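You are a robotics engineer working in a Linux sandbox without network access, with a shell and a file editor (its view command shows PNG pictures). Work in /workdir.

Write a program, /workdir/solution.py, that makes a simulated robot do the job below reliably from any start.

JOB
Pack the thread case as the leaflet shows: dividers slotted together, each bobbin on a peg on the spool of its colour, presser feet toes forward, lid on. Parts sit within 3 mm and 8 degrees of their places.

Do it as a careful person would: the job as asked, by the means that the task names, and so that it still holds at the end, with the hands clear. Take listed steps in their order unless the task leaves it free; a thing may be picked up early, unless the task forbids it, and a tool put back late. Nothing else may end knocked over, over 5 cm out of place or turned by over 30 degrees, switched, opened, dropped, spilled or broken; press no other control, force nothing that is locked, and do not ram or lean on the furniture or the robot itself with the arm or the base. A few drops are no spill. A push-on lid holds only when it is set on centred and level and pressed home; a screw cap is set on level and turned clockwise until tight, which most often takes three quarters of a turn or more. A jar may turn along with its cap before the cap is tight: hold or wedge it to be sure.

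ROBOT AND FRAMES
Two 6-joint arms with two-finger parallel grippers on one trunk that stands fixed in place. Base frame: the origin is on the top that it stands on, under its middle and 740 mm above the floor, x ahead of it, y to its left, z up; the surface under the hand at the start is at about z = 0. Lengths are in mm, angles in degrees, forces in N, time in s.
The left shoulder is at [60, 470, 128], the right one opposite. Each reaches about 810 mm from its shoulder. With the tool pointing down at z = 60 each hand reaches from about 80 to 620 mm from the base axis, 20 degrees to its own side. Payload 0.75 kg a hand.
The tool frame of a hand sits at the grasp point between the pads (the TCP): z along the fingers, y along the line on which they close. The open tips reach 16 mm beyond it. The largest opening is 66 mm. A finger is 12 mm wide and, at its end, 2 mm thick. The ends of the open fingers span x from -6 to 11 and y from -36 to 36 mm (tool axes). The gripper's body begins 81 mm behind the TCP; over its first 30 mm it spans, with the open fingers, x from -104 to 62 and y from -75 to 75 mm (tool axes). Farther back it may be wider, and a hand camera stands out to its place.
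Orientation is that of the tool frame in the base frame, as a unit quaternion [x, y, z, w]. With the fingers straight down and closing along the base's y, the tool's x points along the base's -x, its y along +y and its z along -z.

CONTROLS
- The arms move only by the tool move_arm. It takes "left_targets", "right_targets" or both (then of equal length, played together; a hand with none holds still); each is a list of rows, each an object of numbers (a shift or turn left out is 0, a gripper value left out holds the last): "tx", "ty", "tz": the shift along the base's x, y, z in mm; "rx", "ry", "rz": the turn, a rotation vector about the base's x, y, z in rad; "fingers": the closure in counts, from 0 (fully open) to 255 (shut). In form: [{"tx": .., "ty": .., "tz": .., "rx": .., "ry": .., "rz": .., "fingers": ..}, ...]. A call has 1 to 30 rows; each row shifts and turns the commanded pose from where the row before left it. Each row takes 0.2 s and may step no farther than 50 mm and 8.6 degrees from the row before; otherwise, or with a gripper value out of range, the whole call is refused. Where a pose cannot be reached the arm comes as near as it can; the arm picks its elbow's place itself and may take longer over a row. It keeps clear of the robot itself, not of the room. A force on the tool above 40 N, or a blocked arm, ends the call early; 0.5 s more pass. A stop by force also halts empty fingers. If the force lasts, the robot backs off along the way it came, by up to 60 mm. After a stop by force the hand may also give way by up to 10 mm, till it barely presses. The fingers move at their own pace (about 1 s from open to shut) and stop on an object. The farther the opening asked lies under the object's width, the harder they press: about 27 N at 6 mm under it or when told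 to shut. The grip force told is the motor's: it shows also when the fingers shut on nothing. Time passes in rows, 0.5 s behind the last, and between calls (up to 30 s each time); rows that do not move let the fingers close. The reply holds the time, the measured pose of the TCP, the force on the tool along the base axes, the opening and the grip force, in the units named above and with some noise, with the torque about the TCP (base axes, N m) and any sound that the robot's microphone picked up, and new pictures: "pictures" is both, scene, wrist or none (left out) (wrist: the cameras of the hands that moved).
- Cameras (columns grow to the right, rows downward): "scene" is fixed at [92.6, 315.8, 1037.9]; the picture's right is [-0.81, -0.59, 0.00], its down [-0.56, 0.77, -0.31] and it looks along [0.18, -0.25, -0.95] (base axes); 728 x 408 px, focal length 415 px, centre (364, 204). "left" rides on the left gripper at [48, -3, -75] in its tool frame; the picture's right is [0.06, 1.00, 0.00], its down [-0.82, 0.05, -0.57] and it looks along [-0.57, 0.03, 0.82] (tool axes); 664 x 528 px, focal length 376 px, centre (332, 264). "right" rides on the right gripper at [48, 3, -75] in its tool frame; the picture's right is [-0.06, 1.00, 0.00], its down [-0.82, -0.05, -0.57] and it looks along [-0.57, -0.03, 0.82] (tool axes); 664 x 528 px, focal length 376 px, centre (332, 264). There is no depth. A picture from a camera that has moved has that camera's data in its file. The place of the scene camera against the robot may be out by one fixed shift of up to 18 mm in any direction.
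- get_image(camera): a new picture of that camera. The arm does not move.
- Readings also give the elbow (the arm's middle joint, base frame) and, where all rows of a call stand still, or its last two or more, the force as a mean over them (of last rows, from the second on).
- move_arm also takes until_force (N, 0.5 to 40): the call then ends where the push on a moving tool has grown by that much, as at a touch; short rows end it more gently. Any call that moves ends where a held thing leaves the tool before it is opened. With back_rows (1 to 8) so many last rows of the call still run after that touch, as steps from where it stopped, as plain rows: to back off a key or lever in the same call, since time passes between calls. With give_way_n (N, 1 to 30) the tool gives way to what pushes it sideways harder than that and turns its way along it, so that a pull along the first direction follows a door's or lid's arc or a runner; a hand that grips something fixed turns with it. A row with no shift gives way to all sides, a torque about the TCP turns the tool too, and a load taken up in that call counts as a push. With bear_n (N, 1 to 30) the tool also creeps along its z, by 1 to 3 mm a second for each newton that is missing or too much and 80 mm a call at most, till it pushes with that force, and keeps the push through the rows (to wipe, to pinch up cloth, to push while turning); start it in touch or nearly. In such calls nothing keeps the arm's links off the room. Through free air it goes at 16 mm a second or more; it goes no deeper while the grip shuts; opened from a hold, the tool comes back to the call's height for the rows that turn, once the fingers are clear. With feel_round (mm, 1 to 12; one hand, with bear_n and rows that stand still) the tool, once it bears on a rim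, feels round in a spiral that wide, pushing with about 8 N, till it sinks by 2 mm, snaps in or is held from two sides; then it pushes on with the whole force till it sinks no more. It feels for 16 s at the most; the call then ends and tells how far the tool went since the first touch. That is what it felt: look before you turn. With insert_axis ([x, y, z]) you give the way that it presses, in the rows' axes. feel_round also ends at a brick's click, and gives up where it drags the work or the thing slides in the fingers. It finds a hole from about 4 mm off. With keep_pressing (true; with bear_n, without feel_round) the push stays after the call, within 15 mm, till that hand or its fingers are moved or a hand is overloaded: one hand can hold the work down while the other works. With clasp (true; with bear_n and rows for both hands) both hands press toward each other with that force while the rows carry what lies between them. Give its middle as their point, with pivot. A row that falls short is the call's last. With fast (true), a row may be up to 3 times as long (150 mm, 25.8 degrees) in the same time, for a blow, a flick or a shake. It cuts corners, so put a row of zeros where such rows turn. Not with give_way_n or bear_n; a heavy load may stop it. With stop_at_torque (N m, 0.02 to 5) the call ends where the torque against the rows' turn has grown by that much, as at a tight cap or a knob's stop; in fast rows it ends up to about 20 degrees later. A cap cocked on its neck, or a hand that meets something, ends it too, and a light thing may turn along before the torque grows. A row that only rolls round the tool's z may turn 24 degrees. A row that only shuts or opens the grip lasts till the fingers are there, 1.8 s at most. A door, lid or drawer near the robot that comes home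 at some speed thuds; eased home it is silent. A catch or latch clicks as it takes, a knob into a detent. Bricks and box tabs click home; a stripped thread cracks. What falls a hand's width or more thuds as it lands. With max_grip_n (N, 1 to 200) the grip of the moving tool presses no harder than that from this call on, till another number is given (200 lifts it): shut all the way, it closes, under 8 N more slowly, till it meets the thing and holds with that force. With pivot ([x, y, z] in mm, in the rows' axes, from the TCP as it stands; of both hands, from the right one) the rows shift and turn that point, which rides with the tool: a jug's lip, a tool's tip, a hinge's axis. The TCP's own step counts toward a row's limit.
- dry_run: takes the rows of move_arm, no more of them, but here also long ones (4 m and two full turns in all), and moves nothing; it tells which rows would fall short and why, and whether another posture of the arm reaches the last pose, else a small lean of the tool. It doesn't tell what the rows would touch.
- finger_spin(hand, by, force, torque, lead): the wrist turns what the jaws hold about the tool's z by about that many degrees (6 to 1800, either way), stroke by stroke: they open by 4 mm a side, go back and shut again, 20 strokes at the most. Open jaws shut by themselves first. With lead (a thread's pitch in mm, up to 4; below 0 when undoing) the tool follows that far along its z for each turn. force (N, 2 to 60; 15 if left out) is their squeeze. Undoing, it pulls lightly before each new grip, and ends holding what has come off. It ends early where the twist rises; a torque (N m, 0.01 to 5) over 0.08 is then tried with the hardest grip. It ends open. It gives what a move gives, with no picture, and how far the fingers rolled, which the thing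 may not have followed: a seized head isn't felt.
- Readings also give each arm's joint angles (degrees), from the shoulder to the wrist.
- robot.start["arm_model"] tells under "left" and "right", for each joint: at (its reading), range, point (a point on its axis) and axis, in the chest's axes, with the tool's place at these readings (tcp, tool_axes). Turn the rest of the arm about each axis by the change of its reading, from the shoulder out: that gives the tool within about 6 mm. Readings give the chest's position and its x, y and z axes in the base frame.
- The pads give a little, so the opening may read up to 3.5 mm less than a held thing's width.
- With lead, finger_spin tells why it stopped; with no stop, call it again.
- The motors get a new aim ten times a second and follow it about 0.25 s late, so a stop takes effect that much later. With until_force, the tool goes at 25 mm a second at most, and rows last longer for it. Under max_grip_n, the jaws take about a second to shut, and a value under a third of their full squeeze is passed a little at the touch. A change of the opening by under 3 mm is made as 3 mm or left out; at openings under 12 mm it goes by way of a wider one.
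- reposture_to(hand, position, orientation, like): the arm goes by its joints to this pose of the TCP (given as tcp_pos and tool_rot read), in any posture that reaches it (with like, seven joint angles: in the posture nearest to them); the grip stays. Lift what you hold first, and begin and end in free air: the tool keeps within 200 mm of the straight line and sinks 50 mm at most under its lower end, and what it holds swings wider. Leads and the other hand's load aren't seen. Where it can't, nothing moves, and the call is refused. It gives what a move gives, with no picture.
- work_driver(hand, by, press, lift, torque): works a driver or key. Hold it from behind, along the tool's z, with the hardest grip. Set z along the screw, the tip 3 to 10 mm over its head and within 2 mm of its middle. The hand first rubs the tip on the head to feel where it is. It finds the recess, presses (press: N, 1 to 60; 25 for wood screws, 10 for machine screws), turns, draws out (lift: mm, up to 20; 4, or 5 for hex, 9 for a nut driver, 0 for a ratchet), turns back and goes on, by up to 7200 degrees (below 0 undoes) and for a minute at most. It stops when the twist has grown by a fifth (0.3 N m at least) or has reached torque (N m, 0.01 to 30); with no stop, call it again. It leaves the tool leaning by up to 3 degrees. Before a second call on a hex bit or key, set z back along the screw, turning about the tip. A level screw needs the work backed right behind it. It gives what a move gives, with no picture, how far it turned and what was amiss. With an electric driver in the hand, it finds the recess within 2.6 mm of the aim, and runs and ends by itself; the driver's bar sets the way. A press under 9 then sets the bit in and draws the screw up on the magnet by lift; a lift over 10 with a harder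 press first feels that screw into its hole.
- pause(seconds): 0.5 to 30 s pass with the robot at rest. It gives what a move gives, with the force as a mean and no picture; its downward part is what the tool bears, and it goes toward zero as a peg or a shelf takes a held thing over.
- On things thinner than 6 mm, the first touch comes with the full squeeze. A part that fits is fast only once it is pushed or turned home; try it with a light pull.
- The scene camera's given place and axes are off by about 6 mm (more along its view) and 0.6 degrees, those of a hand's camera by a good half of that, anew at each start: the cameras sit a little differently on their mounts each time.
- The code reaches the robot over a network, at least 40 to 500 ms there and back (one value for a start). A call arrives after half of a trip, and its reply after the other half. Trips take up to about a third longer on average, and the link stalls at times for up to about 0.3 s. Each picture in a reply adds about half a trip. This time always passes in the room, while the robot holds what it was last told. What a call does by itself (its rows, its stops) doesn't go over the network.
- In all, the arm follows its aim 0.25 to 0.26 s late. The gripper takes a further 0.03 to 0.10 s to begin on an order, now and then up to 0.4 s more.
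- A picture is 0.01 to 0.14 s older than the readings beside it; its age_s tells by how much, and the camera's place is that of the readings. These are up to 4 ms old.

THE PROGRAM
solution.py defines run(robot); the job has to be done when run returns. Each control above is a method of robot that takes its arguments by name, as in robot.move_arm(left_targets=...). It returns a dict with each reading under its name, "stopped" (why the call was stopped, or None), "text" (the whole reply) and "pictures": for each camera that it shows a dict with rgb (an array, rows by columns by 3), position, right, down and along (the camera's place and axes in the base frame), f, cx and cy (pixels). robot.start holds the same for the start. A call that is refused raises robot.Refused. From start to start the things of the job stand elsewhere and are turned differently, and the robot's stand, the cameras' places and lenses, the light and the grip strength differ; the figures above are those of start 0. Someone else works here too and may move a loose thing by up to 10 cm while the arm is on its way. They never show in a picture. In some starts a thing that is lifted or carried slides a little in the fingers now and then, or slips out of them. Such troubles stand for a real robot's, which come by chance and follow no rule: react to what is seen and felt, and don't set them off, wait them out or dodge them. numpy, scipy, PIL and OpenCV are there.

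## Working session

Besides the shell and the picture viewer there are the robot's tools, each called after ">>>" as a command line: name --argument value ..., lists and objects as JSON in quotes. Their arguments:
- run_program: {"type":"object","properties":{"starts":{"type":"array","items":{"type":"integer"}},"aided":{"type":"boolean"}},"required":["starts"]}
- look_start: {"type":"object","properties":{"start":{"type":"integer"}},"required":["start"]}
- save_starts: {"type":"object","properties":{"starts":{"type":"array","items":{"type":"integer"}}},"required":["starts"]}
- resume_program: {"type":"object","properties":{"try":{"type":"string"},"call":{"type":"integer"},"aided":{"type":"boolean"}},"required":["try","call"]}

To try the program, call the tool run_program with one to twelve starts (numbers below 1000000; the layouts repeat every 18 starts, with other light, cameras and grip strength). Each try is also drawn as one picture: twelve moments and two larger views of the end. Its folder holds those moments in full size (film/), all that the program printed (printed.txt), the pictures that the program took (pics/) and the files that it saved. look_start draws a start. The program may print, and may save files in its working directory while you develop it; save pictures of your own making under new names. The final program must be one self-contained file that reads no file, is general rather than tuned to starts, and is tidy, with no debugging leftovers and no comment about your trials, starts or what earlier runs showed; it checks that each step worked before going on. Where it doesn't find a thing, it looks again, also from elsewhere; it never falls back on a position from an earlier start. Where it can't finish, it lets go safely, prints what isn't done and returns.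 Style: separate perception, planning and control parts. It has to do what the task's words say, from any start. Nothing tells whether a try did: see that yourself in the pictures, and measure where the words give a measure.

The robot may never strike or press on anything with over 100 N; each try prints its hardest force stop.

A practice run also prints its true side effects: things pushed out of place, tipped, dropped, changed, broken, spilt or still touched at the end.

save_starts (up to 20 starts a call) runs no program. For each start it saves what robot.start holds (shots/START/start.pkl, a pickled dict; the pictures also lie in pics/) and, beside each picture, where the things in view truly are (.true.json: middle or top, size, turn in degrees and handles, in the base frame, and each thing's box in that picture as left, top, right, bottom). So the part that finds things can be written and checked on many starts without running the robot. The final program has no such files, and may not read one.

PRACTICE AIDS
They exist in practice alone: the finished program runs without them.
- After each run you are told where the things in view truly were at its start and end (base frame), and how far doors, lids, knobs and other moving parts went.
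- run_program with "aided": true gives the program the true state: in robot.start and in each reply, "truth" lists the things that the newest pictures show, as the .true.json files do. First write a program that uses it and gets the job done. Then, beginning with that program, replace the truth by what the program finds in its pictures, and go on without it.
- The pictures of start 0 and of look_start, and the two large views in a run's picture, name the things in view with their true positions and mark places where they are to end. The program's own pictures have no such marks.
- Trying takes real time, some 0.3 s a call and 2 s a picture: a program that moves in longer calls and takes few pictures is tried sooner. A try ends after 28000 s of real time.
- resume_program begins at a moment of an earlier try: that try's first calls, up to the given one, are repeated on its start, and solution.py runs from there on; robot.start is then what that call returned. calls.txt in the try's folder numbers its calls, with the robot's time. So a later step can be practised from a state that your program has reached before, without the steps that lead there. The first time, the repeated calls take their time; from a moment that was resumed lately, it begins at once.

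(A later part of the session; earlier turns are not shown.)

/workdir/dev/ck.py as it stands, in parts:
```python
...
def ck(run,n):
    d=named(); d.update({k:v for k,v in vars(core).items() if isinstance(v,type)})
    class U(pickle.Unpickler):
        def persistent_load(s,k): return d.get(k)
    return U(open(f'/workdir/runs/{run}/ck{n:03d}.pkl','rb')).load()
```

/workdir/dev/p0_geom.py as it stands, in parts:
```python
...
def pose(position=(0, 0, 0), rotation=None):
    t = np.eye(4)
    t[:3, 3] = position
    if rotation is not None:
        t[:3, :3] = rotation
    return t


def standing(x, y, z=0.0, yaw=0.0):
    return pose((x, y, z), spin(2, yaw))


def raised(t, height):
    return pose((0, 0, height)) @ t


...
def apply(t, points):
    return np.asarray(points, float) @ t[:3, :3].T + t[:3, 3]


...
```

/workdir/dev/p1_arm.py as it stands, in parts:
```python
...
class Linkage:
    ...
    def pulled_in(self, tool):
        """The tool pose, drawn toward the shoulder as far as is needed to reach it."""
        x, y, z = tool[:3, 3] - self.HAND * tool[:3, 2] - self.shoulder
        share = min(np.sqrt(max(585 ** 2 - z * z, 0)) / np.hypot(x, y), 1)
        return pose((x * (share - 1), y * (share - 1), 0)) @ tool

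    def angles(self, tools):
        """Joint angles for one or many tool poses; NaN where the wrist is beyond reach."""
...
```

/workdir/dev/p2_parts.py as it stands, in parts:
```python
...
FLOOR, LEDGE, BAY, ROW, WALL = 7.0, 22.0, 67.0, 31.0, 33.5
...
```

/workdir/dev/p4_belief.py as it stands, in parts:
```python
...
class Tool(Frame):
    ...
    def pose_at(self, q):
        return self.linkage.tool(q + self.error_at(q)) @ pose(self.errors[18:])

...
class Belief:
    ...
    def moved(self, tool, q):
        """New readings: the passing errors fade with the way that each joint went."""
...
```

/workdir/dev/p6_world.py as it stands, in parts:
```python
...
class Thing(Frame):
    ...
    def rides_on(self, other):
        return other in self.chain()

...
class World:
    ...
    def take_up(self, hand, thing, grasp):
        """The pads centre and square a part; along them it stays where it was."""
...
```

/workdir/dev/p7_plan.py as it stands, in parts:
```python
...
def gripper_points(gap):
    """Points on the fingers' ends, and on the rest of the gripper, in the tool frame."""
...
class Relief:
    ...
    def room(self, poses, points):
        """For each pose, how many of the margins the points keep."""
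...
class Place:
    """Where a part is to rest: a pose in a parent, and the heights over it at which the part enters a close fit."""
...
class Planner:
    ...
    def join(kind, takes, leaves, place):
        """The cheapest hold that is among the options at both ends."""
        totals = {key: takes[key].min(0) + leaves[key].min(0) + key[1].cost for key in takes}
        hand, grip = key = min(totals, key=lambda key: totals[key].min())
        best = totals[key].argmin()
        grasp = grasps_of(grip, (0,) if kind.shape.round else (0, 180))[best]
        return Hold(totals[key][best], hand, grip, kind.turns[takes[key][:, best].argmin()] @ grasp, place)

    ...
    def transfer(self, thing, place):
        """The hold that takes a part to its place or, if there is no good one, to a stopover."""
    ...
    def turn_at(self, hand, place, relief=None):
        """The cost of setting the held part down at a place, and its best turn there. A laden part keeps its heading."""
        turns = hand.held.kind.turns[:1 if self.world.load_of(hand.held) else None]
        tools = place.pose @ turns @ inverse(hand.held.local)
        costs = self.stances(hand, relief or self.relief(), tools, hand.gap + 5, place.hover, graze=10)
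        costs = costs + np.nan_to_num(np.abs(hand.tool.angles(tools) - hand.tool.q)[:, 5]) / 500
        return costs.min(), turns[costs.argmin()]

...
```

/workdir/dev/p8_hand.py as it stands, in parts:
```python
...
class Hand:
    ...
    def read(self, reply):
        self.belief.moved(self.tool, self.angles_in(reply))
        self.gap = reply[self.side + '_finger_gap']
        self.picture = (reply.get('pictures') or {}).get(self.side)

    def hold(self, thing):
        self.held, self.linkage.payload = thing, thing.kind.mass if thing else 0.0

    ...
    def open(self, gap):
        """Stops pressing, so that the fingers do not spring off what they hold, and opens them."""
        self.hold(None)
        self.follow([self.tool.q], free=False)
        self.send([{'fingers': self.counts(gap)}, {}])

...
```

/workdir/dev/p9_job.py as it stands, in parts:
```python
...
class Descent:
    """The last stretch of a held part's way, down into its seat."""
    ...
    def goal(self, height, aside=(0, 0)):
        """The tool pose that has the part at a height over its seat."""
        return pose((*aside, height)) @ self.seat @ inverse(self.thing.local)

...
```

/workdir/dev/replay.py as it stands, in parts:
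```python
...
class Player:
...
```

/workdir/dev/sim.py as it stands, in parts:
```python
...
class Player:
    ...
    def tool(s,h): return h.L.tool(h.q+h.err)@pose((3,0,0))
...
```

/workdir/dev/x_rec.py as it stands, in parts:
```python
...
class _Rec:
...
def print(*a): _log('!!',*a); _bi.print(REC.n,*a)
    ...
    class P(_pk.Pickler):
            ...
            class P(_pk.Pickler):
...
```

View /workdir/v/a.png

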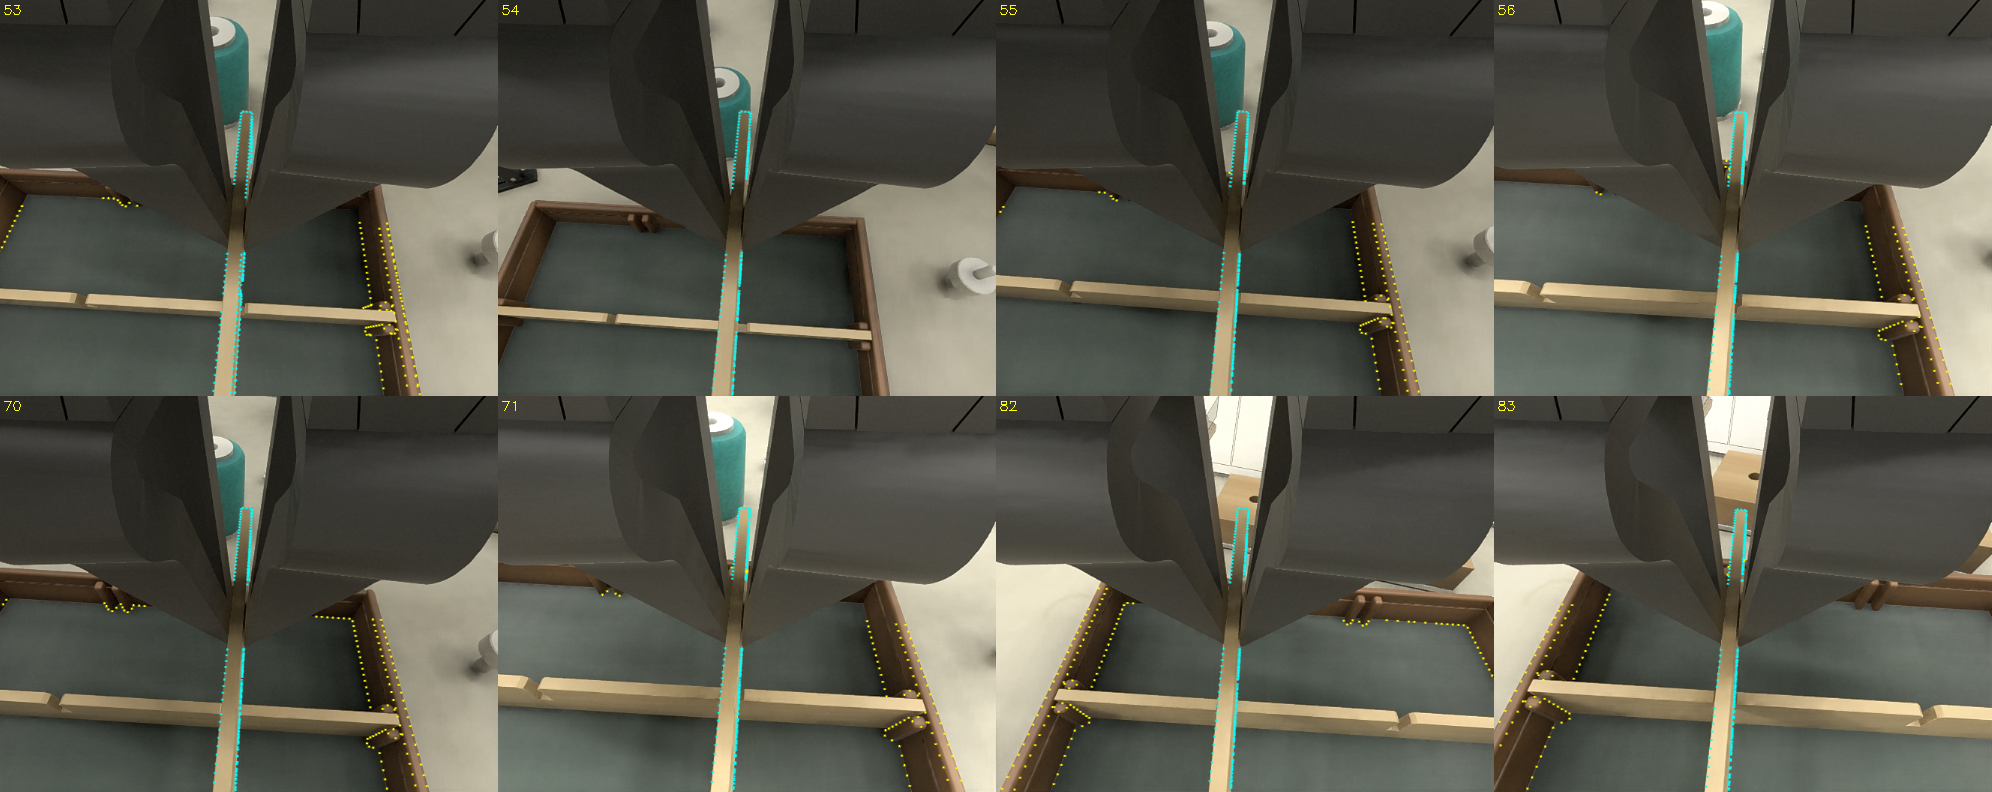

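```bash
cd /workdir/dev && cat p3_edges.py
```

```text
# ============================================================================
# Perception: fitting a shape to the edges in a picture
# ============================================================================

def tone_of(colour):
    """Colours are compared as logarithms, in which a change of light is a shift."""
    return np.log(np.maximum(colour, 0) + 14)


class View:
    """One picture, with the part of it that the robot's own fingers leave free."""

    def __init__(self, picture, camera):
        self.camera = camera
        self.rgb = cv2.GaussianBlur(picture['rgb'].astype(np.float32), (0, 0), 0.6)
        self.f = picture['f']
        self.centre = np.array([picture['cx'], picture['cy']]) - 0.5
        self.free = np.zeros(self.rgb.shape[:2], np.uint8)
        self.free[2:-2, 2:-2] = 1

    def busy(self):
        """From 0 where the picture is plain to 1 where it is full of edges."""
        light = cv2.GaussianBlur(tone_of(self.rgb.mean(2)), (0, 0), 0.7)
        slope = np.minimum(np.hypot(*np.gradient(light)), 0.05)
        return np.clip((cv2.GaussianBlur(slope, (0, 0), 2) - 0.008) / 0.02, 0, 1)

    def project(self, points):
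        return points[..., :2] / np.maximum(points[..., 2:], 1e-3) * self.f + self.centre

    def rays(self, pixels):
        flat = (np.asarray(pixels, float) - self.centre) / self.f
        return np.concatenate([flat, np.ones_like(flat[..., :1])], -1)

    def read(self, image, pixels):
        grid = np.asarray(pixels, np.float32).reshape(len(pixels), -1, 2)
        values = cv2.remap(image, grid, None, cv2.INTER_LINEAR, borderMode=cv2.BORDER_REPLICATE)
        return values.reshape(np.shape(pixels)[:-1] + image.shape[2:])

    def tones(self, points):
        """The log colours at which points in the camera's frame show."""
        return tone_of(self.read(self.rgb, self.project(points)))

    def shows(self, points):
        return (self.read(self.free, self.project(points)) > 0) & (points[..., 2] > 20)

    def across(self, points, tangents):
        """Unit vectors in the picture across the edges through these points."""
        way = unit(self.project(points + 0.1 * tangents) - self.project(points))
        return np.c_[-way[:, 1], way[:, 0]]


def cast_all(bodies, rays):
    """Depth, normal and colour of the first body (shape, pose in the camera) that each ray meets."""
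    depth, normal = np.full(len(rays), np.inf), np.zeros((len(rays), 3))
    colour = np.tile(np.array(TABLE, float), (len(rays), 1))
    ways = unit(rays)
    for shape, t in bodies:
        near = np.flatnonzero(np.linalg.norm(np.cross(ways, apply(t, shape.middle)), axis=1) < shape.radius)
        if len(near):
            d, n, c = shape.cast(inverse(t)[:3, 3], rays[near] @ t[:3, :3])
            first = d < depth[near]
            depth[near[first]], normal[near[first]], colour[near[first]] = d[first], n[first] @ t[:3, :3].T, c[first]
    return depth, normal, colour


def shaded(colour, normal, up):
    """Log colour of a surface that is lit from above; a zero normal is the table's."""
    lift = np.where(normal.any(1), normal @ up, 1.0)
    return tone_of(colour * (0.63 + 0.37 * np.maximum(lift[:, None], -0.3)))


def visible_edges(view, shape, t, others, up, most=320):
    """Points on the shape's visible edges, their tangents, the change of colour across them (zero if it is
    unknown) and the side that is background."""
    spacing = max(3.5 * np.linalg.norm(apply(t, shape.middle)) / view.f, shape.radius / 40)
    points, tangents, _ = shape.edges(inverse(t)[:3, 3], spacing)
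    keep = view.shows(apply(t, points))
    if keep.sum() < 3:
        return [points[:0]] * 4
    points, tangents = points[keep], tangents[keep]
    seen, bodies = apply(t, points), [(shape, t)] + others
    keep = cast_all(bodies, seen / seen[:, 2:])[0] > seen[:, 2] - 0.15
    points, tangents, seen = points[keep], tangents[keep], seen[keep]
    pixels, across = view.project(seen), view.across(seen, tangents @ t[:3, :3].T)
    (d0, n0, c0), (d1, n1, c1) = (cast_all(bodies, view.rays(pixels + s * across)) for s in (-1.2, 1.2))
    change = shaded(c1, n1, up) - shaded(c0, n0, up)
    keep = np.flatnonzero((np.linalg.norm(change, axis=1) > 0.1) | (n0.any(1) != n1.any(1)))
    change[(c0 == MIRROR).all(1) | (c1 == MIRROR).all(1)] = 0
    keep = keep[np.unique(np.round(pixels[keep] / 1.5), axis=0, return_index=True)[1]]
    keep = np.sort(keep)[np.linspace(0, len(keep) - 1, min(most, len(keep))).astype(int)]
    return points[keep], tangents[keep], change[keep], (1.0 * (d1 > 1.02 * d0) - (d0 > 1.02 * d1))[keep]


def edge_candidates(view, pixels, across, change, reach):
    """For each point, where edges cross its normal and how much each looks like the expected one."""
    offsets = np.arange(-reach - 3, reach + 4)
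    along = np.c_[across[:, 1], -across[:, 0]]
    lines = pixels[:, None] + offsets[:, None] * across[:, None]
    profile = sum(view.read(view.rgb, lines + s * along[:, None]) for s in (-1.3, 0, 1.3)) / 3
    slope = np.linalg.norm(profile[:, 3:-1] - profile[:, 1:-3], axis=2)
    before, here, after = slope[:, :-2], slope[:, 1:-1], slope[:, 2:]
    where = offsets[3:-3] + 0.5 * (after - before) / np.maximum(2 * here - before - after, 1e-3)
    logs = tone_of(profile)
    step = logs[:, 5:-1] - logs[:, 1:-5]
    light, wanted_light = step.mean(2), change.mean(1)[:, None]
    hue, wanted_hue = step - light[..., None], (change - wanted_light)[:, None]
    misfit = ((light - wanted_light) / (0.15 + 0.5 * np.abs(wanted_light))) ** 2 \
        + ((hue - wanted_hue) ** 2).sum(2) / (0.07 + 0.45 * np.linalg.norm(wanted_hue, axis=2)) ** 2
    size = (step ** 2).sum(2)
    weight = size / (size + 0.08 ** 2) * (0.12 + 0.88 * np.exp(-misfit / 2 * change.any(1)[:, None]))
    weight *= (here >= before) & (here > after) & (view.read(view.free, lines[:, 3:-3]) > 0)
    best = np.argsort(-weight, axis=1)[:, :2 + reach // 5]
    weight = np.take_along_axis(weight, best, 1)
    return np.where(weight > 0, np.take_along_axis(where, best, 1), 1e3), weight


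def edge_slopes(view, t, points, across):
    """How far each edge point moves across its edge, in pixels, for a step of the body."""
    seen = apply(t, points)
    pull = np.c_[across, -(across * seen[:, :2]).sum(1) / seen[:, 2]] * view.f / seen[:, 2:] @ t[:3, :3]
    return np.c_[pull, np.cross(points, pull) * np.pi / 180]


def align_edges(slopes, where, weight, mean, cov, spread):
    """The most likely step of the body, from many starts within a spread (pixels); with its information and match."""
    stray, worth = 0.1, 0.2
    firm = np.linalg.inv(cov)

    def closeness(steps, width):
        return weight * np.exp(-0.5 * ((where - (steps @ slopes.T)[..., None]) / width) ** 2)

    def merit(steps, width):
        return (np.log1p(closeness(steps, width).max(2) / stray).sum(1) * worth
                - 0.5 * np.einsum('hi,ij,hj->h', steps - mean, firm, steps - mean))

    steps, widths = np.zeros((1, len(mean))), [1.5, 1.0, 0.7, 0.7]
    if spread > 1.5:
        wide = max(spread / 3.5, 1.5)
        scatter = np.linalg.inv(firm + slopes.T @ slopes / len(slopes) / spread ** 2)
        tries = 1.3 * np.random.default_rng(0).normal(size=(400, len(mean))) @ np.linalg.cholesky(scatter).T
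        steps = np.vstack([steps, tries[np.argsort(-merit(tries, wide))[:20]]])
        widths = list(np.geomspace(wide, 0.8, 9))
    for width in widths:
        share = closeness(steps, width)
        share /= share.sum(2, keepdims=True) + stray
        gain = worth / (0.6 * width) ** 2
        information = gain * (slopes.T * share.sum(2)[:, None]) @ slopes
        pull = gain * (share * where).sum(2) @ slopes
        steps = np.linalg.solve(information + firm, (pull + firm @ mean)[..., None])[..., 0]
    best = merit(steps, 0.9).argmax()
    return steps[best], information[best], pull[best], closeness(steps[best:best + 1], 1.0).max(2).mean()


class Fit:
    """A body's pose in the camera, what the picture alone tells about a step from it, and the match."""

    def __init__(self, t, information, pull, match, count):
        self.pose, self.information, self.pull, self.match, self.count = t, information, pull, match, count
        self.support = (match + 0.02) * count ** 0.6


def fit_edges(view, edges_at, guess, cov):
    """Fits a body to the picture. edges_at(pose) gives its visible edges, cov the guess's doubt.

    Blur makes an outline swell or shrink all round. That is fitted along, so that it is not taken for nearness.
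    """
    t, cov = guess, linalg.block_diag(cov + np.eye(6) * 1e-4, 0.5 ** 2)
    for attempt in range(5):
        points, tangents, change, outward = edges_at(t)
        if len(points) < 8:
            return None
        seen = apply(t, points)
        across = view.across(seen, tangents @ t[:3, :3].T)
        slopes = np.c_[edge_slopes(view, t, points, across), outward]
        if attempt == 0:
            spread = np.sqrt(np.percentile(np.einsum('ni,ij,nj->n', slopes, cov, slopes), 80))
        where, weight = edge_candidates(view, view.project(seen), across, change, int(min(3 * spread + 4, 70)))
        step, information, pull, match = align_edges(slopes, where, weight, np.r_[step_of(inverse(t) @ guess), 0], cov, spread)
        t = t @ nudge(step[:6])
        moved = np.abs(slopes @ step).max()
        if moved < 2.5 and spread < 5:
            break
        spread = spread / 2.5 if spread > 5 else min(spread, moved) / 3
    swell = information[:6, 6] / (information[6, 6] + 1 / cov[6, 6])
    information, pull = information[:6, :6] - np.outer(swell, information[6, :6]), pull[:6] - swell * pull[6]
    return Fit(t, information, pull - information @ step[:6], match, len(points))


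def finger_outline(gap, side):
    """Corners of one finger's outline in the tool frame: outer edge, tip, inner edge."""
    corners = np.array([(12.87, 19.14, -23.45), (4.93, 1.5, 16), (4.93, 0, 16), (-4.93, 0, 16), (-26.6, 6, -43.45)])
    return (corners + (0, gap / 2, 0)) * (1, side, 1)


def hide_fingers(view, mount, gap):
    """Takes the fingers out of the view's free part."""
    hidden = np.zeros_like(view.free)
    for side in (-1, 1):
        c = view.project(apply(inverse(mount), finger_outline(gap, side)))
        outer, inner = c[1] + unit(c[0] - c[1]) * 900, c[3] + unit(c[4] - c[3]) * 900
        outline = [c[1], c[2], c[3], inner, (outer[0], inner[1]), outer]
        cv2.fillPoly(hidden, [np.round(outline).astype(np.int32)], 1)
        if gap < 36:
            base = view.project(apply(inverse(mount), [(30, side * (gap / 2 + 9), -48), (30, side * 99, -48)]))
            cv2.fillPoly(hidden, [np.round([base[0], base[1], (base[1, 0], 999), (base[0, 0], 999)]).astype(np.int32)], 1)
    view.free[cv2.dilate(hidden, np.ones((7, 7), np.uint8)) > 0] = 0


def finger_edges(gap):
    """The fingers' outline, in the form of visible_edges."""
    points, tangents = [], []
    for side in (-1, 1):
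        c = finger_outline(gap, side)
        for a, b, shares in ((c[0], c[1], (0.3, 0.96, 24)), (c[2], c[3], (0.12, 0.88, 12)), (c[3], c[4], (0.04, 0.8, 24))):
            points += list(a + np.linspace(*shares)[:, None] * (b - a))
            tangents += [unit(b - a) * side] * shares[2]
    return np.array(points), np.array(tangents), np.full((len(points), 3), 1.3), np.zeros(len(points))
```

```bash
cd /workdir/dev && cat > slides.py <<'EOF'
# slides.py RUN... : first picture of each held part: verdict and true error
import sys,re,glob
for run in sys.argv[1:]:
  for f in sorted(glob.glob(f'/workdir/runs/{run}*/log.txt')):
    L=open(f).read().splitlines()
    for i,l in enumerate(L):
        if 'picked gap' in l:
            blk=[x for x in L[i+1:i+12] if x.split()[0]==L[i+1].split()[0]]
            te=[x for x in blk if 'true-est' in x]; e=[float(v) for v in re.search(r'\[(.*)\]',te[0])[1].split()] if te else None
            if 'SHIFT' in blk[0] or 'False' in blk[0] or e and max(abs(e[0]),abs(e[1]),abs(e[2]+.8))>2.4: print(f.split('/')[-2][-2:],' '.join(blk[0].split()),e)
EOF
python slides.py 020
```

```text
54 141 m peg True 0.33 0.42 w32 [-0.1 0.2 0.8 0.6 -0.5 0.0] [-0.3, 0.4, 1.8]
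57 30 m long divider False 0.47 0.55 w7 SHIFT 0.32/253>0.47/225 [-0.5, -0.1, -1.3]
62 204 m peg False 0.29 0.33 w30 SHIFT 0.18/116>0.29/114 [-0.5, 0.3, 1.3]
62 255 m purple bobbin False 0.19 0.05 w33 SHIFT 0.24/72>0.19/173 [1.2, -0.2, 1.3]
64 147 m peg True 0.58 0.59 w32 [0.0 -0.3 -0.2 -0.2 0.2 0.0] [0.4, 0.4, 2.1]
66 53 m short divider False 0.51 0.46 w8 SHIFT 0.30/184>0.51/185 [-0.8, 0.4, -0.9]
68 28 m long divider True 0.44 0.42 w11 [0.6 0.0 0.9 0.0 0.3 0.1] [-1.8, 1.8, -3.4]
71 175 m peg True 0.35 -0.14 w32 [0.6 -1.0 0.3 -2.8 -0.9 -0.0] [0.1, 0.0, 1.8]
71 229 m purple bobbin True 0.23 0.25 w30 [-0.2 -0.0 0.9 -0.2 -0.4 -0.0] [-0.8, 0.6, 2.0]
```

```bash
cd /workdir/dev && cat p1_arm.py ck.py; sed -n 1,40p replay.py; ./lg 020_start62 268 280 | cut -c1-150; ./lg 020_start68 309 322 | cut -c1-170
```

```text
# ============================================================================
# The arm's kinematics
# ============================================================================

class Linkage:
    """Joint angles <-> tool pose, for an arm with a turning base, two links and a ball wrist."""

    UPPER, FORE, HAND = np.array([60.0, 0, 300]), 300.0, 199.7
    STRAIGHT = 11.3
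    TOOL = np.array([[0, 0, 1.0], [0, 1, 0], [-1, 0, 0]])

    def __init__(self, start, side):
        model = start['arm_model'][side]
        self.shoulder = np.round(np.add(model['point'][1], start['chest position']))
        self.sense = np.sign(model['axis'][0][2])
        self.low, self.high = np.delete(model['range'], 2, 0).T
        self.payload = 0.0

    def frames(self, q):
        """The tool's pose, and each joint's place and axis."""
        s = self.sense
        upper = spin(2, s * q[0]) @ spin(1, q[1])
        fore = upper @ spin(1, q[2] - 90)
        bent = fore @ spin(0, s * q[3]) @ spin(1, q[4])
        elbow = self.shoulder + upper @ self.UPPER
        wrist = elbow + self.FORE * fore[:, 0]
        tool = pose(wrist + self.HAND * bent[:, 0], bent @ spin(0, s * q[5]) @ self.TOOL)
        places = np.array([self.shoulder, self.shoulder, elbow, wrist, wrist, wrist])
        axes = np.array([(0, 0, s), upper[:, 1], upper[:, 1], s * fore[:, 0], bent[:, 1], s * bent[:, 0]])
        return tool, places, axes

    def tool(self, q):
        return self.frames(q)[0]

    def slopes(self, q):
        """The tool's step in base axes for one degree of each joint."""
        tool, places, axes = self.frames(q)
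        return np.vstack([np.cross(axes, tool[:3, 3] - places).T * np.pi / 180, axes.T])

    def loads(self, q):
        """The torques (N m) that weight puts on the joints, roughly."""
        tool, places, axes = self.frames(q)
        masses = ((2, 0.8, 0.2 * places[1] + 0.8 * places[2]), (3, 0.8, 0.4 * places[2] + 0.6 * places[3]),
                  (6, 0.8, apply(tool, (-12, 0, -80))), (6, self.payload, tool[:3, 3]))
        return sum((np.arange(6) < joints) * (np.cross(centre - places, (0, 0, -9.81e-3 * mass)) * axes).sum(1)
                   for joints, mass, centre in masses)

    def allows(self, q, bend):
        """Whether the joints are within their ranges, with the elbow bent by so much at least."""
        return ((q > self.low + 3) & (q < self.high - 3)).all(-1) & (q[..., 2] > self.STRAIGHT + bend)

    def pulled_in(self, tool):
        """The tool pose, drawn toward the shoulder as far as is needed to reach it."""
        x, y, z = tool[:3, 3] - self.HAND * tool[:3, 2] - self.shoulder
        share = min(np.sqrt(max(585 ** 2 - z * z, 0)) / np.hypot(x, y), 1)
        return pose((x * (share - 1), y * (share - 1), 0)) @ tool

    def angles(self, tools):
        """Joint angles for one or many tool poses; NaN where the wrist is beyond reach."""
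        turn = tools[..., :3, :3] @ self.TOOL.T
        x, y, z = np.moveaxis(tools[..., :3, 3] - self.HAND * turn[..., 0] - self.shoulder, -1, 0)
        upper, lean = np.linalg.norm(self.UPPER), np.arctan2(self.UPPER[0], self.UPPER[2])
        fold = (x * x + y * y + z * z - upper ** 2 - self.FORE ** 2) / (2 * upper * self.FORE)
        bend = np.arccos(np.where(np.abs(fold) < 1, fold, np.nan))
        rise = np.arctan2(z, np.hypot(x, y)) + np.arctan2(self.FORE * np.sin(bend), upper + self.FORE * fold)
        bearing, dip = np.arctan2(y, x), bend - rise
        ca, sa, cd, sd = np.cos(bearing), np.sin(bearing), np.cos(dip), np.sin(dip)
        fore = np.stack([np.stack(row, -1) for row in
                         ((ca * cd, sa * cd, -sd), (-sa, ca, 0 * sa), (ca * sd, sa * sd, cd))], -2)
        m, s = fore @ turn, self.sense
        return np.degrees(np.stack([s * bearing, np.pi / 2 - rise - lean, bend + lean,
                                    s * np.arctan2(m[..., 1, 0], -m[..., 2, 0]), np.arccos(np.clip(m[..., 0, 0], -1, 1)),
                                    s * np.arctan2(m[..., 0, 1], m[..., 0, 2])], -1))
from sv import *
def ck(run,n):
    d=named(); d.update({k:v for k,v in vars(core).items() if isinstance(v,type)})
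    class U(pickle.Unpickler):
        def persistent_load(s,k): return d.get(k)
    return U(open(f'/workdir/runs/{run}/ck{n:03d}.pkl','rb')).load()
from core import *
import pickle,time,sys
from mont import *
np.set_printoptions(suppress=True,linewidth=200,precision=2)
RUNS=('007_start0','008_start1','008_start3','008_start6','008_start10','008_start11','008_start13')
class Fake: pass
def setup(run):
    st,LOG,MV=load(run); r=Fake(); r.start=st; B=Belief(); H={s:Hand(r,s,B) for s in ('left','right')}; W=World(B,list(H.values()))
    for h in H.values(): B.moved(h.tool,h.tool.angles(pose((250,h.sign*560,280),spin(2,h.sign*25)@spin(1,180))))
    return W,H,LOG
def hview(W,H,e):
    h=H[e['side']]; W.belief.moved(h.tool,e['q']); h.gap=e['gap']; h.picture=e['picture']
    return W.kept(W.hand_view(h))
def overlay(W,v,things=None,k=1,box=None):
    im=(255*(np.clip(v.rgb,0,255)/255)**.8).astype(np.uint8); pts=[]
    for th in things or W.known():
        t=inverse(v.camera.pose)@th.pose
        if v.shows(apply(t,th.kind.shape.hull)).any():
            P,*_=visible_edges(v,th.kind.shape,t,W.bodies(v.camera,th),W.table_in(v)[:3,2],most=700); pts.append(v.project(apply(t,P)))
    if box=='auto':
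        th=things[0]; m=apply(inverse(v.camera.pose)@th.pose,th.kind.shape.middle); c=v.project(m); h=th.kind.shape.radius/m[2]*v.f*1.2; k=k/(2*h); box=(c[0]-h,c[1]-h,c[0]+h,c[1]+h)
    if box is None: box=(0,0,im.shape[1],im.shape[0])
    M=np.array([[k,0,-box[0]*k],[0,k,-box[1]*k]],float)
    im=cv2.warpAffine(im,M,(int(round((box[2]-box[0])*k)),int(round((box[3]-box[1])*k))),flags=cv2.INTER_CUBIC)
    for p in (np.vstack(pts+[np.zeros((0,2))])-box[:2])*k: cv2.circle(im,(int(p[0]*16),int(p[1]*16)),8,(0,255,255),-1,cv2.LINE_AA,4)
    return im if v.camera is W.overhead else np.ascontiguousarray(im[::-1,::-1])
KINDS={'thread case':CASE,'long divider':LONG_DIVIDER,'short divider':SHORT_DIVIDER,'bobbin peg':PEG,'foot block':BLOCK,'oil bottle':OIL,'pin tin':TIN,
 **{c+' spool':k for c,k in SPOOLS.items()},**{c+' bobbin':k for c,k in BOBBINS.items()},**{c+' presser foot':k for c,k in FEET.items()}}
class Player:
    Refused=RuntimeError
    def __init__(s,run):
        s.L=[]
        for name in sorted(glob.glob(f'/workdir/runs/{run}/rec*.pkl')):
            f=open(name,'rb')
            try:
                while 1: s.L.append(pickle.load(f))
            except EOFError: pass
        s.n=0; s.start=s.get(0)
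    def get(s,i):
        d=dict(s.L[i][2]); d['pictures']={k:{**p,'rgb':cv2.imdecode(p['rgb'],1)} for k,p in d['pictures'].items()}; s.last=d; return d
268 m case .47 .60 w14 [0 0 0 0 0 0]
268 m purple spool .23 .14 w12 [0 .1 -.1 0 0 0]
268 m peg .19 .47 w0 [0 0 -.1 0 0 0]
268 m purple bobbin .29 06 w38 [.5 -.4 -.1 0 0 .2]
268 put off [.1 -.8 0 0 0]
268 PICK foot block right cost 5.1 [57.5 -311.0 .2] grip [0 0 34.0] 0 lean 38 to case
270 m foot block .54 .39 w40 [.2 4.6 -1.2 .7 .3 .2]
271 m foot block .49 .43 w40 [-.1 .7 .1 .1 .2 0]
275 settle 3 [-.9 2.2 -.5]
277 g miss [.8 -2.6 -1.3] F [.8 -1.5 -6.9]
277 picked gap 58.6 [0 -.2 .5 .1 0 0]
277 !! no clear way for the right hand
279 g miss [.7 -3.5 -1.9] F [1.4 .4 -6.9]
279 !! no clear way for the right hand
309 m pin tin .57 .20 w35 [-.4 0 0 0 .7 0]
309 m case .26 .43 w2 [0 .2 .1 .1 0 0]
309 opening +11
313 m case .31 .50 w4 [.4 -.1 -.1 0 0 -.1]
313 m pin tin .57 .21 w40 [-.1 .2 -.1 .1 -.3 -.2]
313 put off [-.2 -.6 0 .3 -.2]
313 PICK gold foot right cost 2.7 [154.4 -379.7 -.3] grip [0 5.4 33.0] 1 lean 22 to foot block
314 m gold foot .26 04 w39 [-1.1 -.7 .2 0 0 1.1]
315 !! the right arm stopped: out of reach
319 g miss [-1.7 -.4 -1.1] F [-.9 -.3 -6.0]
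319 PICK gold foot right cost 2.7 [154.0 -379.5 -.3] grip [0 5.4 33.0] 1 lean 22 to foot block
320 m gold foot .24 05 w39 [-.3 -.4 .1 0 0 0]
321 !! the right arm stopped: out of reach
```

```bash
cd /workdir/dev && cat > /tmp/a.py <<'EOF'
from ck import *
from replay import Player
p=Player('020_start68')
print(np.array(p.start['arm_model']['right']['range']).tolist())
for n in (314,315): d=p.L[n][2]; print(n,d['right_joint angles'],d['right_tcp_pos'],len(p.L[n][1]['right_targets']))
print(p.L[315][2]['text'][:700])
p=Player('020_start62')
for n in (270,271,275,277,279): d=p.L[n][2]; print(n,d['right_joint angles'],d['right_tcp_pos'],d['right_elbow'])
EOF
PYTHONPATH=. python /tmp/a.py; ls ../runs/020_start62/ck*; ls ../runs/020_start68/ck* | tail -2
```

```text
../runs/020_start62/ck022.pkl
../runs/020_start62/ck044.pkl
../runs/020_start62/ck061.pkl
../runs/020_start62/ck079.pkl
../runs/020_start62/ck093.pkl
../runs/020_start62/ck125.pkl
../runs/020_start62/ck146.pkl
../runs/020_start62/ck176.pkl
../runs/020_start62/ck195.pkl
../runs/020_start62/ck215.pkl
../runs/020_start62/ck232.pkl
../runs/020_start62/ck248.pkl
../runs/020_start62/ck268.pkl
../runs/020_start68/ck294.pkl
../runs/020_start68/ck313.pklTraceback (most recent call last):
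  File "/tmp/a.py", line 1, in <module>
    from ck import *
  File "/workdir/dev/ck.py", line 1, in <module>
    from sv import *
  File "/workdir/dev/sv.py", line 2, in <module>
    from replay import *
  File "/workdir/dev/replay.py", line 1, in <module>
    from core import *
  File "/workdir/dev/core.py", line 4, in <module>
    exec(compile(open(_f).read(),_f,'exec'))
    ~~~~^^^^^^^^^^^^^^^^^^^^^^^^^^^^^^^^^^^^
  File "/workdir/dev/p0_geom.py", line 5, in <module>
    import cv2
ModuleNotFoundError: No module named 'cv2'
```

View /workdir/runs/020_start62/film.png

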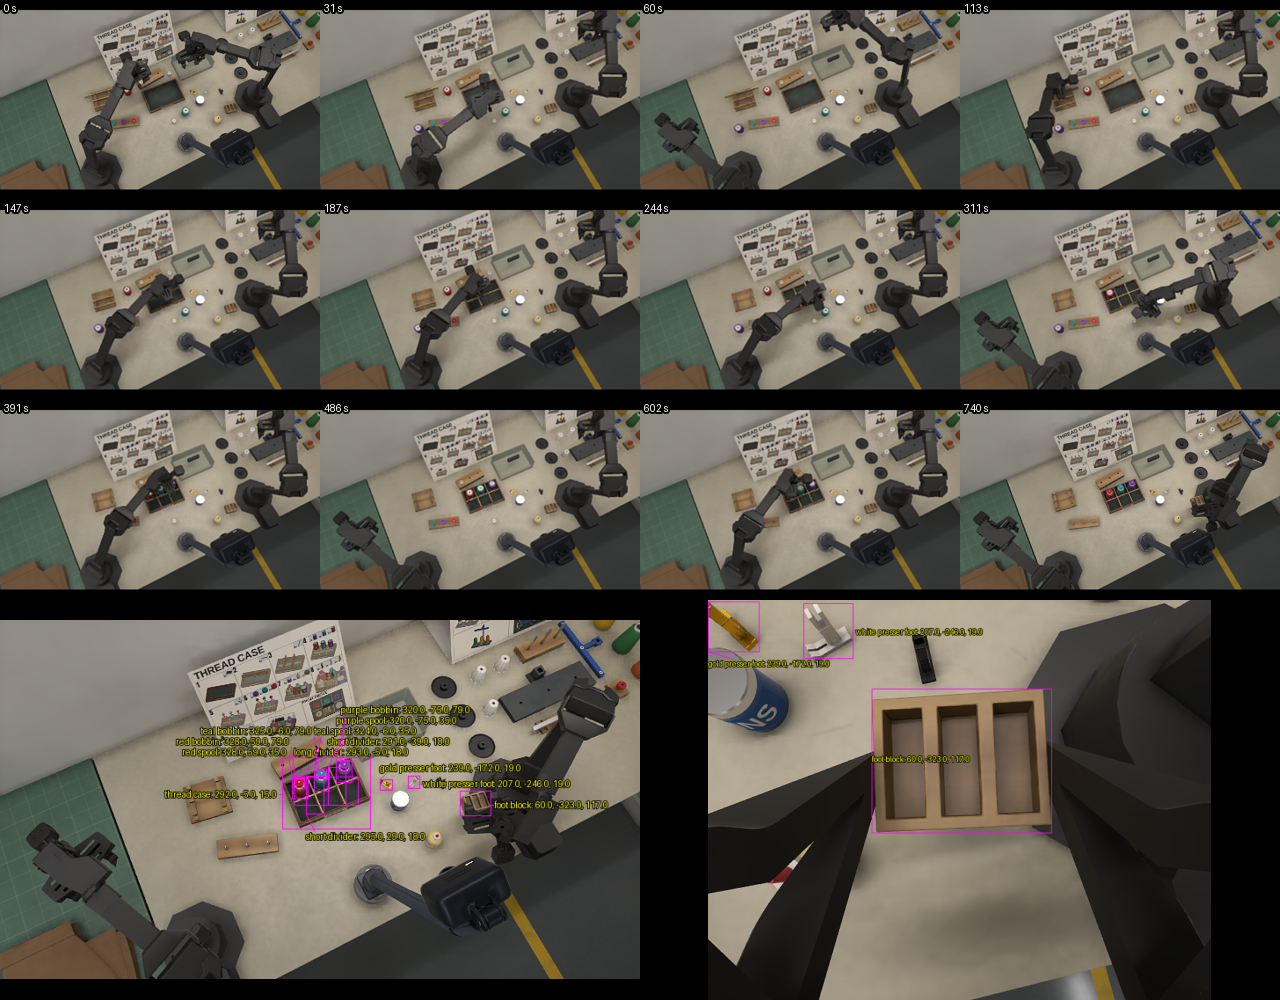

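```bash
cd /workdir/dev && cp /tmp/a.py t.py && python t.py
```

```text
[[-175.0, 175.0], [-104.0, 70.0], [0.0, 0.0], [2.0, 178.0], [-175.0, 175.0], [-105.0, 126.0], [-175.0, 175.0]]
314 [61.0, -21.0, 0.0, 136.7, -8.4, 84.0, -23.5] [159.2, -351.3, 113.2] 13
315 [60.4, -19.1, 0.0, 142.9, -9.5, 75.9, -23.0] [157.6, -362.3, 78.5] 4
clock: 742.0
left_tcp_pos: [251.0, 568.2, 280.1]
left_tool_rot: [-0.212, 0.977, 0.031, 0.001]
left_ft_force: [5.1, 1.8, 4.4]
left_wrist_torque: [0.08, -0.08, -0.07]
left_finger_gap: 65.9
left_gripper_force: 0.0
left_joint angles: [-24.0, -27.0, 0.0, 106.0, -3.4, 100.1, -0.3]
left_elbow: [-16.0, 436.1, 422.0]
right_tcp_pos: [157.6, -362.3, 78.5]
right_tool_rot: [-0.678, 0.711, -0.126, -0.136]
right_ft_force: [-1.9, 2.3, 4.1]
right_wrist_torque: [-0.11, 0.06, -0.16]
right_finger_gap: 46.8
right_gripper_force: 0.2
right_joint angles: [60.4, -19.1, 0.0, 142.9, -9.5, 75.9, -23.0]
right_elbow: [38.8, -507.0, 431.1]
right hand out of reach, approached as far as the arm can: row 3 (row 3: the arm wo
270 [133.0, -9.7, 0.0, 134.7, -26.7, 84.6, -32.2] [11.2, -286.7, 105.1] [53.9, -463.9, 434.1]
271 [128.4, -7.3, 0.0, 143.2, -29.6, 72.6, -31.3] [39.0, -292.2, 59.5] [46.7, -454.0, 432.9]
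275 [128.2, -3.5, 0.0, 144.4, -30.7, 67.9, -29.2] [38.8, -290.6, 39.4] [34.9, -438.1, 430.9]
277 [128.1, -8.9, 0.0, 142.7, -29.1, 75.1, -32.4] [41.6, -294.4, 68.9] [51.9, -459.8, 434.1]
279 [128.0, -14.5, 0.0, 139.8, -28.1, 83.0, -35.8] [43.3, -297.5, 103.2] [71.1, -483.9, 432.9]
```

```bash
cd /workdir/dev && cat > t.py <<'EOF'
from ck import *
from replay import Player
p=Player('020_start68')
print(p.L[315][2]['text'][620:1100])
for n in (317,318,319): d=p.L[n][2]; print(n,p.L[n][0],d['right_joint angles'],d['right_tcp_pos'])
J=ck('020_start68',313); h=J.hands[1]
for run,ns in (('020_start68',(314,315)),('020_start62',(270,271,275,277,279,289))):
  p=Player(run)
  for n in ns:
    d=p.L[n][2]; q=np.delete(d['right_joint angles'],2); t=h.linkage.tool(q); P=np.vstack(gripper_points(round(d['right_finger_gap']))); Q=apply(t,P); r=np.hypot(*(Q[:,:2]-(60,-470)).T)
    print(run,n,[(z,round(r[(Q[:,2]<z)&(Q[:,2]>z-50)].min(initial=999))) for z in (50,100,150,200,250)],P[r.argmin()])
EOF
python t.py
```

```text
ht hand out of reach, approached as far as the arm can: row 3 (row 3: the arm would meet the robot's body; short by 17.0 mm and 0.0 degrees)
right joints allow a turn about the tool's z of: [80.0, -10.0]
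chest position: [0.1, -0.0, 127.9]
chest axes: [[1.0, 0.0, 0.0], [0.0, 1.0, 0.0], [0.0, 0.0, 1.0]]
317 move_arm [60.7, -19.1, 0.0, 142.9, -9.4, 75.8, -22.7] [157.1, -361.6, 77.9]
318 move_arm [60.7, -19.1, 0.0, 142.9, -9.4, 75.8, -22.8] [157.1, -361.6, 77.9]
319 move_arm [61.0, -23.5, 0.0, 138.9, -9.0, 84.0, -24.2] [155.2, -362.1, 111.9]Traceback (most recent call last):
  File "/workdir/dev/t.py", line 6, in <module>
    J=ck('020_start68',313); h=J.hands[1]
  File "/workdir/dev/ck.py", line 6, in ck
    return U(open(f'/workdir/runs/{run}/ck{n:03d}.pkl','rb')).load()
           ~~~~~~~~~~~~~~~~~~~~~~~~~~~~~~~~~~~~~~~~~~~~~~~~~~~~~~~^^
_pickle.UnpicklingError: NEWOBJ class argument must be a type, not NoneType
```

```bash
cd /workdir/dev && sed -i 's/    class U(pickle.Unpickler):/    d["_c"]=Belief\n    class U(pickle.Unpickler):/' ck.py && python t.py | tail -8; python show.py 020_start68 0.75 314 315; cp ../v/a.png /tmp/a1.png; python - <<'EOF'
from PIL import Image
import glob
a=Image.open('/tmp/a1.png'); f=sorted(glob.glob('/workdir/runs/020_start68/film/*'));print([x.split('/')[-1] for x in f])
EOF
```

```text
020_start68 314 [(50, 999), (100, 131), (150, 128), (200, 115), (250, 117)] [ 30.  58. -36.]
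020_start68 315 [(50, 999), (100, 120), (150, 107), (200, 107), (250, 118)] [ 38.  75. -78.]
020_start62 270 [(50, 999), (100, 152), (150, 134), (200, 130), (250, 139)] [ 38.  75. -78.]
020_start62 271 [(50, 142), (100, 124), (150, 110), (200, 114), (250, 164)] [ 38.  75. -78.]
020_start62 275 [(50, 137), (100, 123), (150, 112), (200, 122), (250, 170)] [ 38.  75. -78.]
020_start62 277 [(50, 999), (100, 128), (150, 115), (200, 109), (250, 158)] [ 38.  75. -78.]
020_start62 279 [(50, 999), (100, 138), (150, 119), (200, 106), (250, 114)] [ 38.  75. -78.]
020_start62 289 [(50, 999), (100, 999), (150, 129), (200, 116), (250, 103)] [ 38.  75. -78.]
['00_0s.png', '01_25s.png', '02_53s.png', '03_123s.png', '04_155s.png', '05_198s.png', '06_251s.png', '07_318s.png', '08_393s.png', '09_546s.png', '10_675s.png', '11_822s.png']
```

View /workdir/v/a.png

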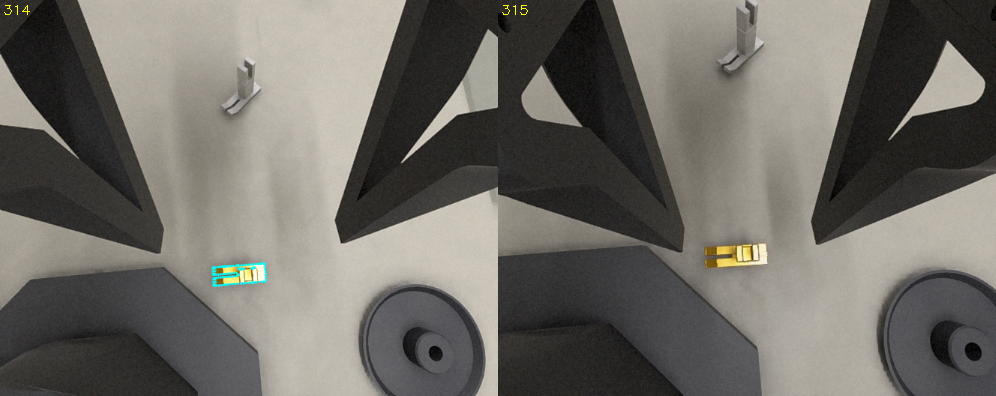

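```bash
cd /workdir/dev && cat > t.py <<'EOF'
from ck import *
from replay import Player
J=ck('020_start62',268); h=J.hands[1]; P=J.planner; th=J.block
sky=max(apply(o.pose,o.kind.shape.hull)[:,2].max() for o in J.world.things if o.rides_on(J.case))
pl=Place(J.case,standing(0,-28.5,FLOOR),th.kind.lips,sky); hold=P.transfer(th,pl); print(hold.cost)
J.world.belief.moved(h.tool,h.tool.angles(th.pose@hold.grasp)); J.world.take_up(h,th,hold.grasp); h.gap=58.6
J.world.belief.moved(h.tool,h.tool.angles(raised(h.tool.pose,30)))
c,turn=P.turn_at(h,pl); goal=Descent(h,pl,turn).goal(pl.hover); start=h.tool.pose; print(h.tool.q,h.tool.angles(goal))
relief=P.relief(); points=np.vstack([*gripper_points(59),apply(th.local,th.kind.skin)]); lowest=[apply(t,points)[:,2].min() for t in (start,goal)]
for level in (110,135,170,220,280):
    ends=[h.linkage.pulled_in(raised(t,level-low)) for t,low in zip((start,goal),lowest)]; a,b=h.tool.angles(np.array(ends))
    across=np.array([h.tool.pose_at(q) for q in np.linspace(a,b,30)]); print(level,a,b,''.join(map(str,relief.room(across,points))))
EOF
python t.py; ./lg 020_start64 318 364 | cut -c1-130
```

```text
5.058415734585101
[127.93  -9.49 142.9  -29.93  75.35 -32.58] [ 83.19  27.38  76.92 -43.04  73.16 -87.51]
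110 [127.93 -19.84 134.   -29.43  92.78 -40.79] [ 83.19  26.73  75.35 -42.67  74.92 -88.89] 555555555555555432300000004555
135 [127.93 -21.79 130.47 -29.75  97.74 -43.15] [ 83.19  25.86  71.91 -42.16  78.31 -91.59] 555555555555555432300000004555
170 [127.93 -23.63 124.99 -30.52 104.32 -46.42] [ 83.19  25.31  66.09 -41.71  83.36 -95.5 ] 555555555555555432300000004555
220 [127.93 -24.65 116.17 -32.27 113.11 -51.23] [  83.19   26.2    55.07  -41.7    91.42 -101.64] 555555555555555432300000004555
280 [127.93 -23.74 103.95 -35.58 122.95 -57.7 ] [  83.19   26.84   42.11  -42.89  101.16 -109.29] 555555555555555544420000004555
318 m gold foot .41 .30 w32 [0 0 .1 -.1 -.1 -.1]
318 m case .43 .17 w0 [.6 .5 .1 .1 -.1 0]
318 m foot block .41 .50 w10 [-.2 .2 -.3 .1 0 .1]
318 true-est [-1.0 .7 .9]
320 settle 1 [-.3 .4 -1.3] [-.3 .4 -1.2]
321 g miss [.1 .3 5.6] F [.8 4.9 8.3]
321 peck failed [0 0]
322 settle 0 [.2 -.2 1.0] [.3 -.1 .9]
323 g miss [.7 .3 5.5] F [-1.1 2.1 10.3]
323 peck failed [0 0]
324 settle 0 [.3 .1 .9] [.3 .1 .9]
325 g miss [-.1 1.1 5.6] F [-.3 7.3 10.8]
325 peck failed [.5 1.0]
326 settle 0 [.6 -.6 -.5] [.6 -.5 -.6]
327 g miss [.4 -.8 5.7] F [-.9 .9 10.3]
327 peck failed [-.5 -1.0]
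329 settle 1 [-.5 -.2 -1.1] [-.6 -.2 -1.0]
330 g miss [.1 -.3 5.5] F [.1 3.3 9.8]
330 peck failed [1.0 -.5]
333 settle 2 [-.4 -.7 -.5] [-.3 -.6 -.6]
334 g miss [0 .8 5.6] F [-.1 1.2 7.2]
334 peck failed [-1.0 .5]
335 g miss [.1 2.1 .7] F [-.4 .2 -6.4]
335 !! the gold foot does not go home
337 g miss [.6 1.5 .4] F [0 -.4 -5.7]
338 m gold foot .31 .26 w32 [-.1 .3 .5 -.5 .1 -.2]
338 m case .58 .49 w0 [0 .4 .5 .1 0 .1]
338 m foot block .42 .83 w5 [.9 -.8 -.7 0 0 0]
338 true-est [-.2 .4 .7]
339 m gold foot .37 .29 w32 [0 0 -.1 .1 .1 0]
339 m case .44 .28 w0 [.4 0 .5 0 -.1 0]
339 m foot block .45 .52 w12 [-.3 -.4 -.6 -.1 .1 -.1]
339 true-est [0 .1 .6]
341 settle 1 [.1 .7 .2] [.1 .7 .2]
342 g miss [-.2 1.3 6.1] F [-.7 4.3 10.8]
342 peck failed [0 0]
346 settle 3 [-.3 .7 .9] [-.3 .7 1.3]
347 g miss [0 -.2 5.9] F [-.6 -.9 9.4]
347 peck failed [0 0]
349 settle 1 [-.1 .5 1.5] [-.1 .6 1.4]
350 g miss [.2 .9 5.9] F [-.4 4.5 9.9]
350 peck failed [.5 1.0]
351 settle 0 [-.6 .2 .7] [-.4 .4 .8]
352 g miss [-.7 1.2 5.9] F [-1.2 3.5 10.7]
352 peck failed [-.5 -1.0]
353 settle 0 [-.3 -.2 .1] [-.4 -.3 .2]
354 g miss [-.4 -.7 5.9] F [-1.7 -6.4 8.3]
354 peck failed [1.0 -.5]
355 settle 0 [-.1 -.5 -.4] [-.1 -.5 -.4]
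356 g miss [.8 -.2 5.9] F [.1 1.2 10.3]
356 peck failed [-1.0 .5]
357 g miss [-.4 .1 -.6] F [-.2 0 -5.6]
357 !! the gold foot does not go home
359 g miss [.4 .1 -.4] F [-.8 -.2 -6.3]
359 !! no clear way for the right hand
361 g miss [.2 -.6 0] F [.7 .1 -4.8]
362 m gold foot .30 .26 w32 [0 .1 0 .4 0 -.2]
362 m case .52 .47 w0 [-.4 -.4 -.5 0 0 -.1]
362 m foot block .42 .82 w6 [.5 -.5 -.1 0 .1 -.2]
362 true-est [-.8 -.1 -.2]
363 m gold foot .33 .29 w32 [0 -.1 0 -.2 0 -.1]
363 m case .45 .28 w0 [.5 0 .4 0 -.1 0]
363 m foot block .40 .51 w11 [0 .1 -.1 0 .1 0]
363 true-est [-.4 -.1 .4]
```

```bash
cd /workdir/dev && ./lg 020_start64 309 317 " m (case|pin)" | cut -c1-130; ./lg 020_start64 364 378 " m case" | cut -c1-130; python show.py 020_start64 0.75 317:gold 318:gold 339:gold 363:gold 317 318 339 363
```

```text
310 put off [-.1 -.7 -.1 .1 0]
310 BRING gold foot clock 730.6 cpu 276 real 1780
310 PICK gold foot right cost 4.9 [562.6 -304.8 -.8] grip [0 5.4 33.0] 0 lean 30 to foot block
311 m gold foot .31 .24 w40 [0 -.6 -.4 -.1 -.1 -1.4]
312 m gold foot .27 .13 w40 [.2 0 -.4 .1 0 .2]
314 settle 1 [.3 .5 .4]
316 g miss [-.5 -.3 -1.1] F [-.4 .9 -5.7]
316 picked gap 7.3 [0 .2 -.5 .2 0 0]
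317 m gold foot .26 .22 w33 [0 .2 .2 .4 0 .2]
317 m foot block .42 .83 w8 [.2 .1 -.1 -.1 0 0]
317 true-est [-.6 1.1 .8]
366 settle 2 [-.5 .7 .1] [-.5 .8 -.1]
367 g miss [.1 -.4 -1.3] F [.3 .6 3.5]
368 g miss [.8 -1.0 1.5] F [.4 2.8 6.9]
369 g miss [.5 -1.1 -1.4] F [.2 -.8 -5.8]
370 g miss [.4 .5 1.5] F [.4 7.0 6.5]
371 m gold foot .21 .25 w18 [.1 .6 -.1 .9 -.2 0]
371 m foot block .35 .37 w3 [.3 1.2 -.3 0 0 -.5]
371 true-est [.1 0 .7]
371 opening +14
375 m foot block .31 .68 w12 [-.1 -.5 -.3 0 .1 .1]
375 m gold foot .35 .20 w28 [-.4 -.6 -.8 -.1 0 .5]
375 put off [.1 .4 -.2 .1 .5]
375 BRING white foot clock 842.3 cpu 300 real 2040
375 PICK white foot right cost 1.1 [343.3 -364.3 -.4] grip [0 5.4 20.0] 1 lean 0 to foot block
376 m white foot .43 .66 w40 [.3 -1.2 .8 -.1 -.2 -.5]
377 m white foot .41 .56 w40 [-.1 -.3 1.2 0 -.2 0]
```

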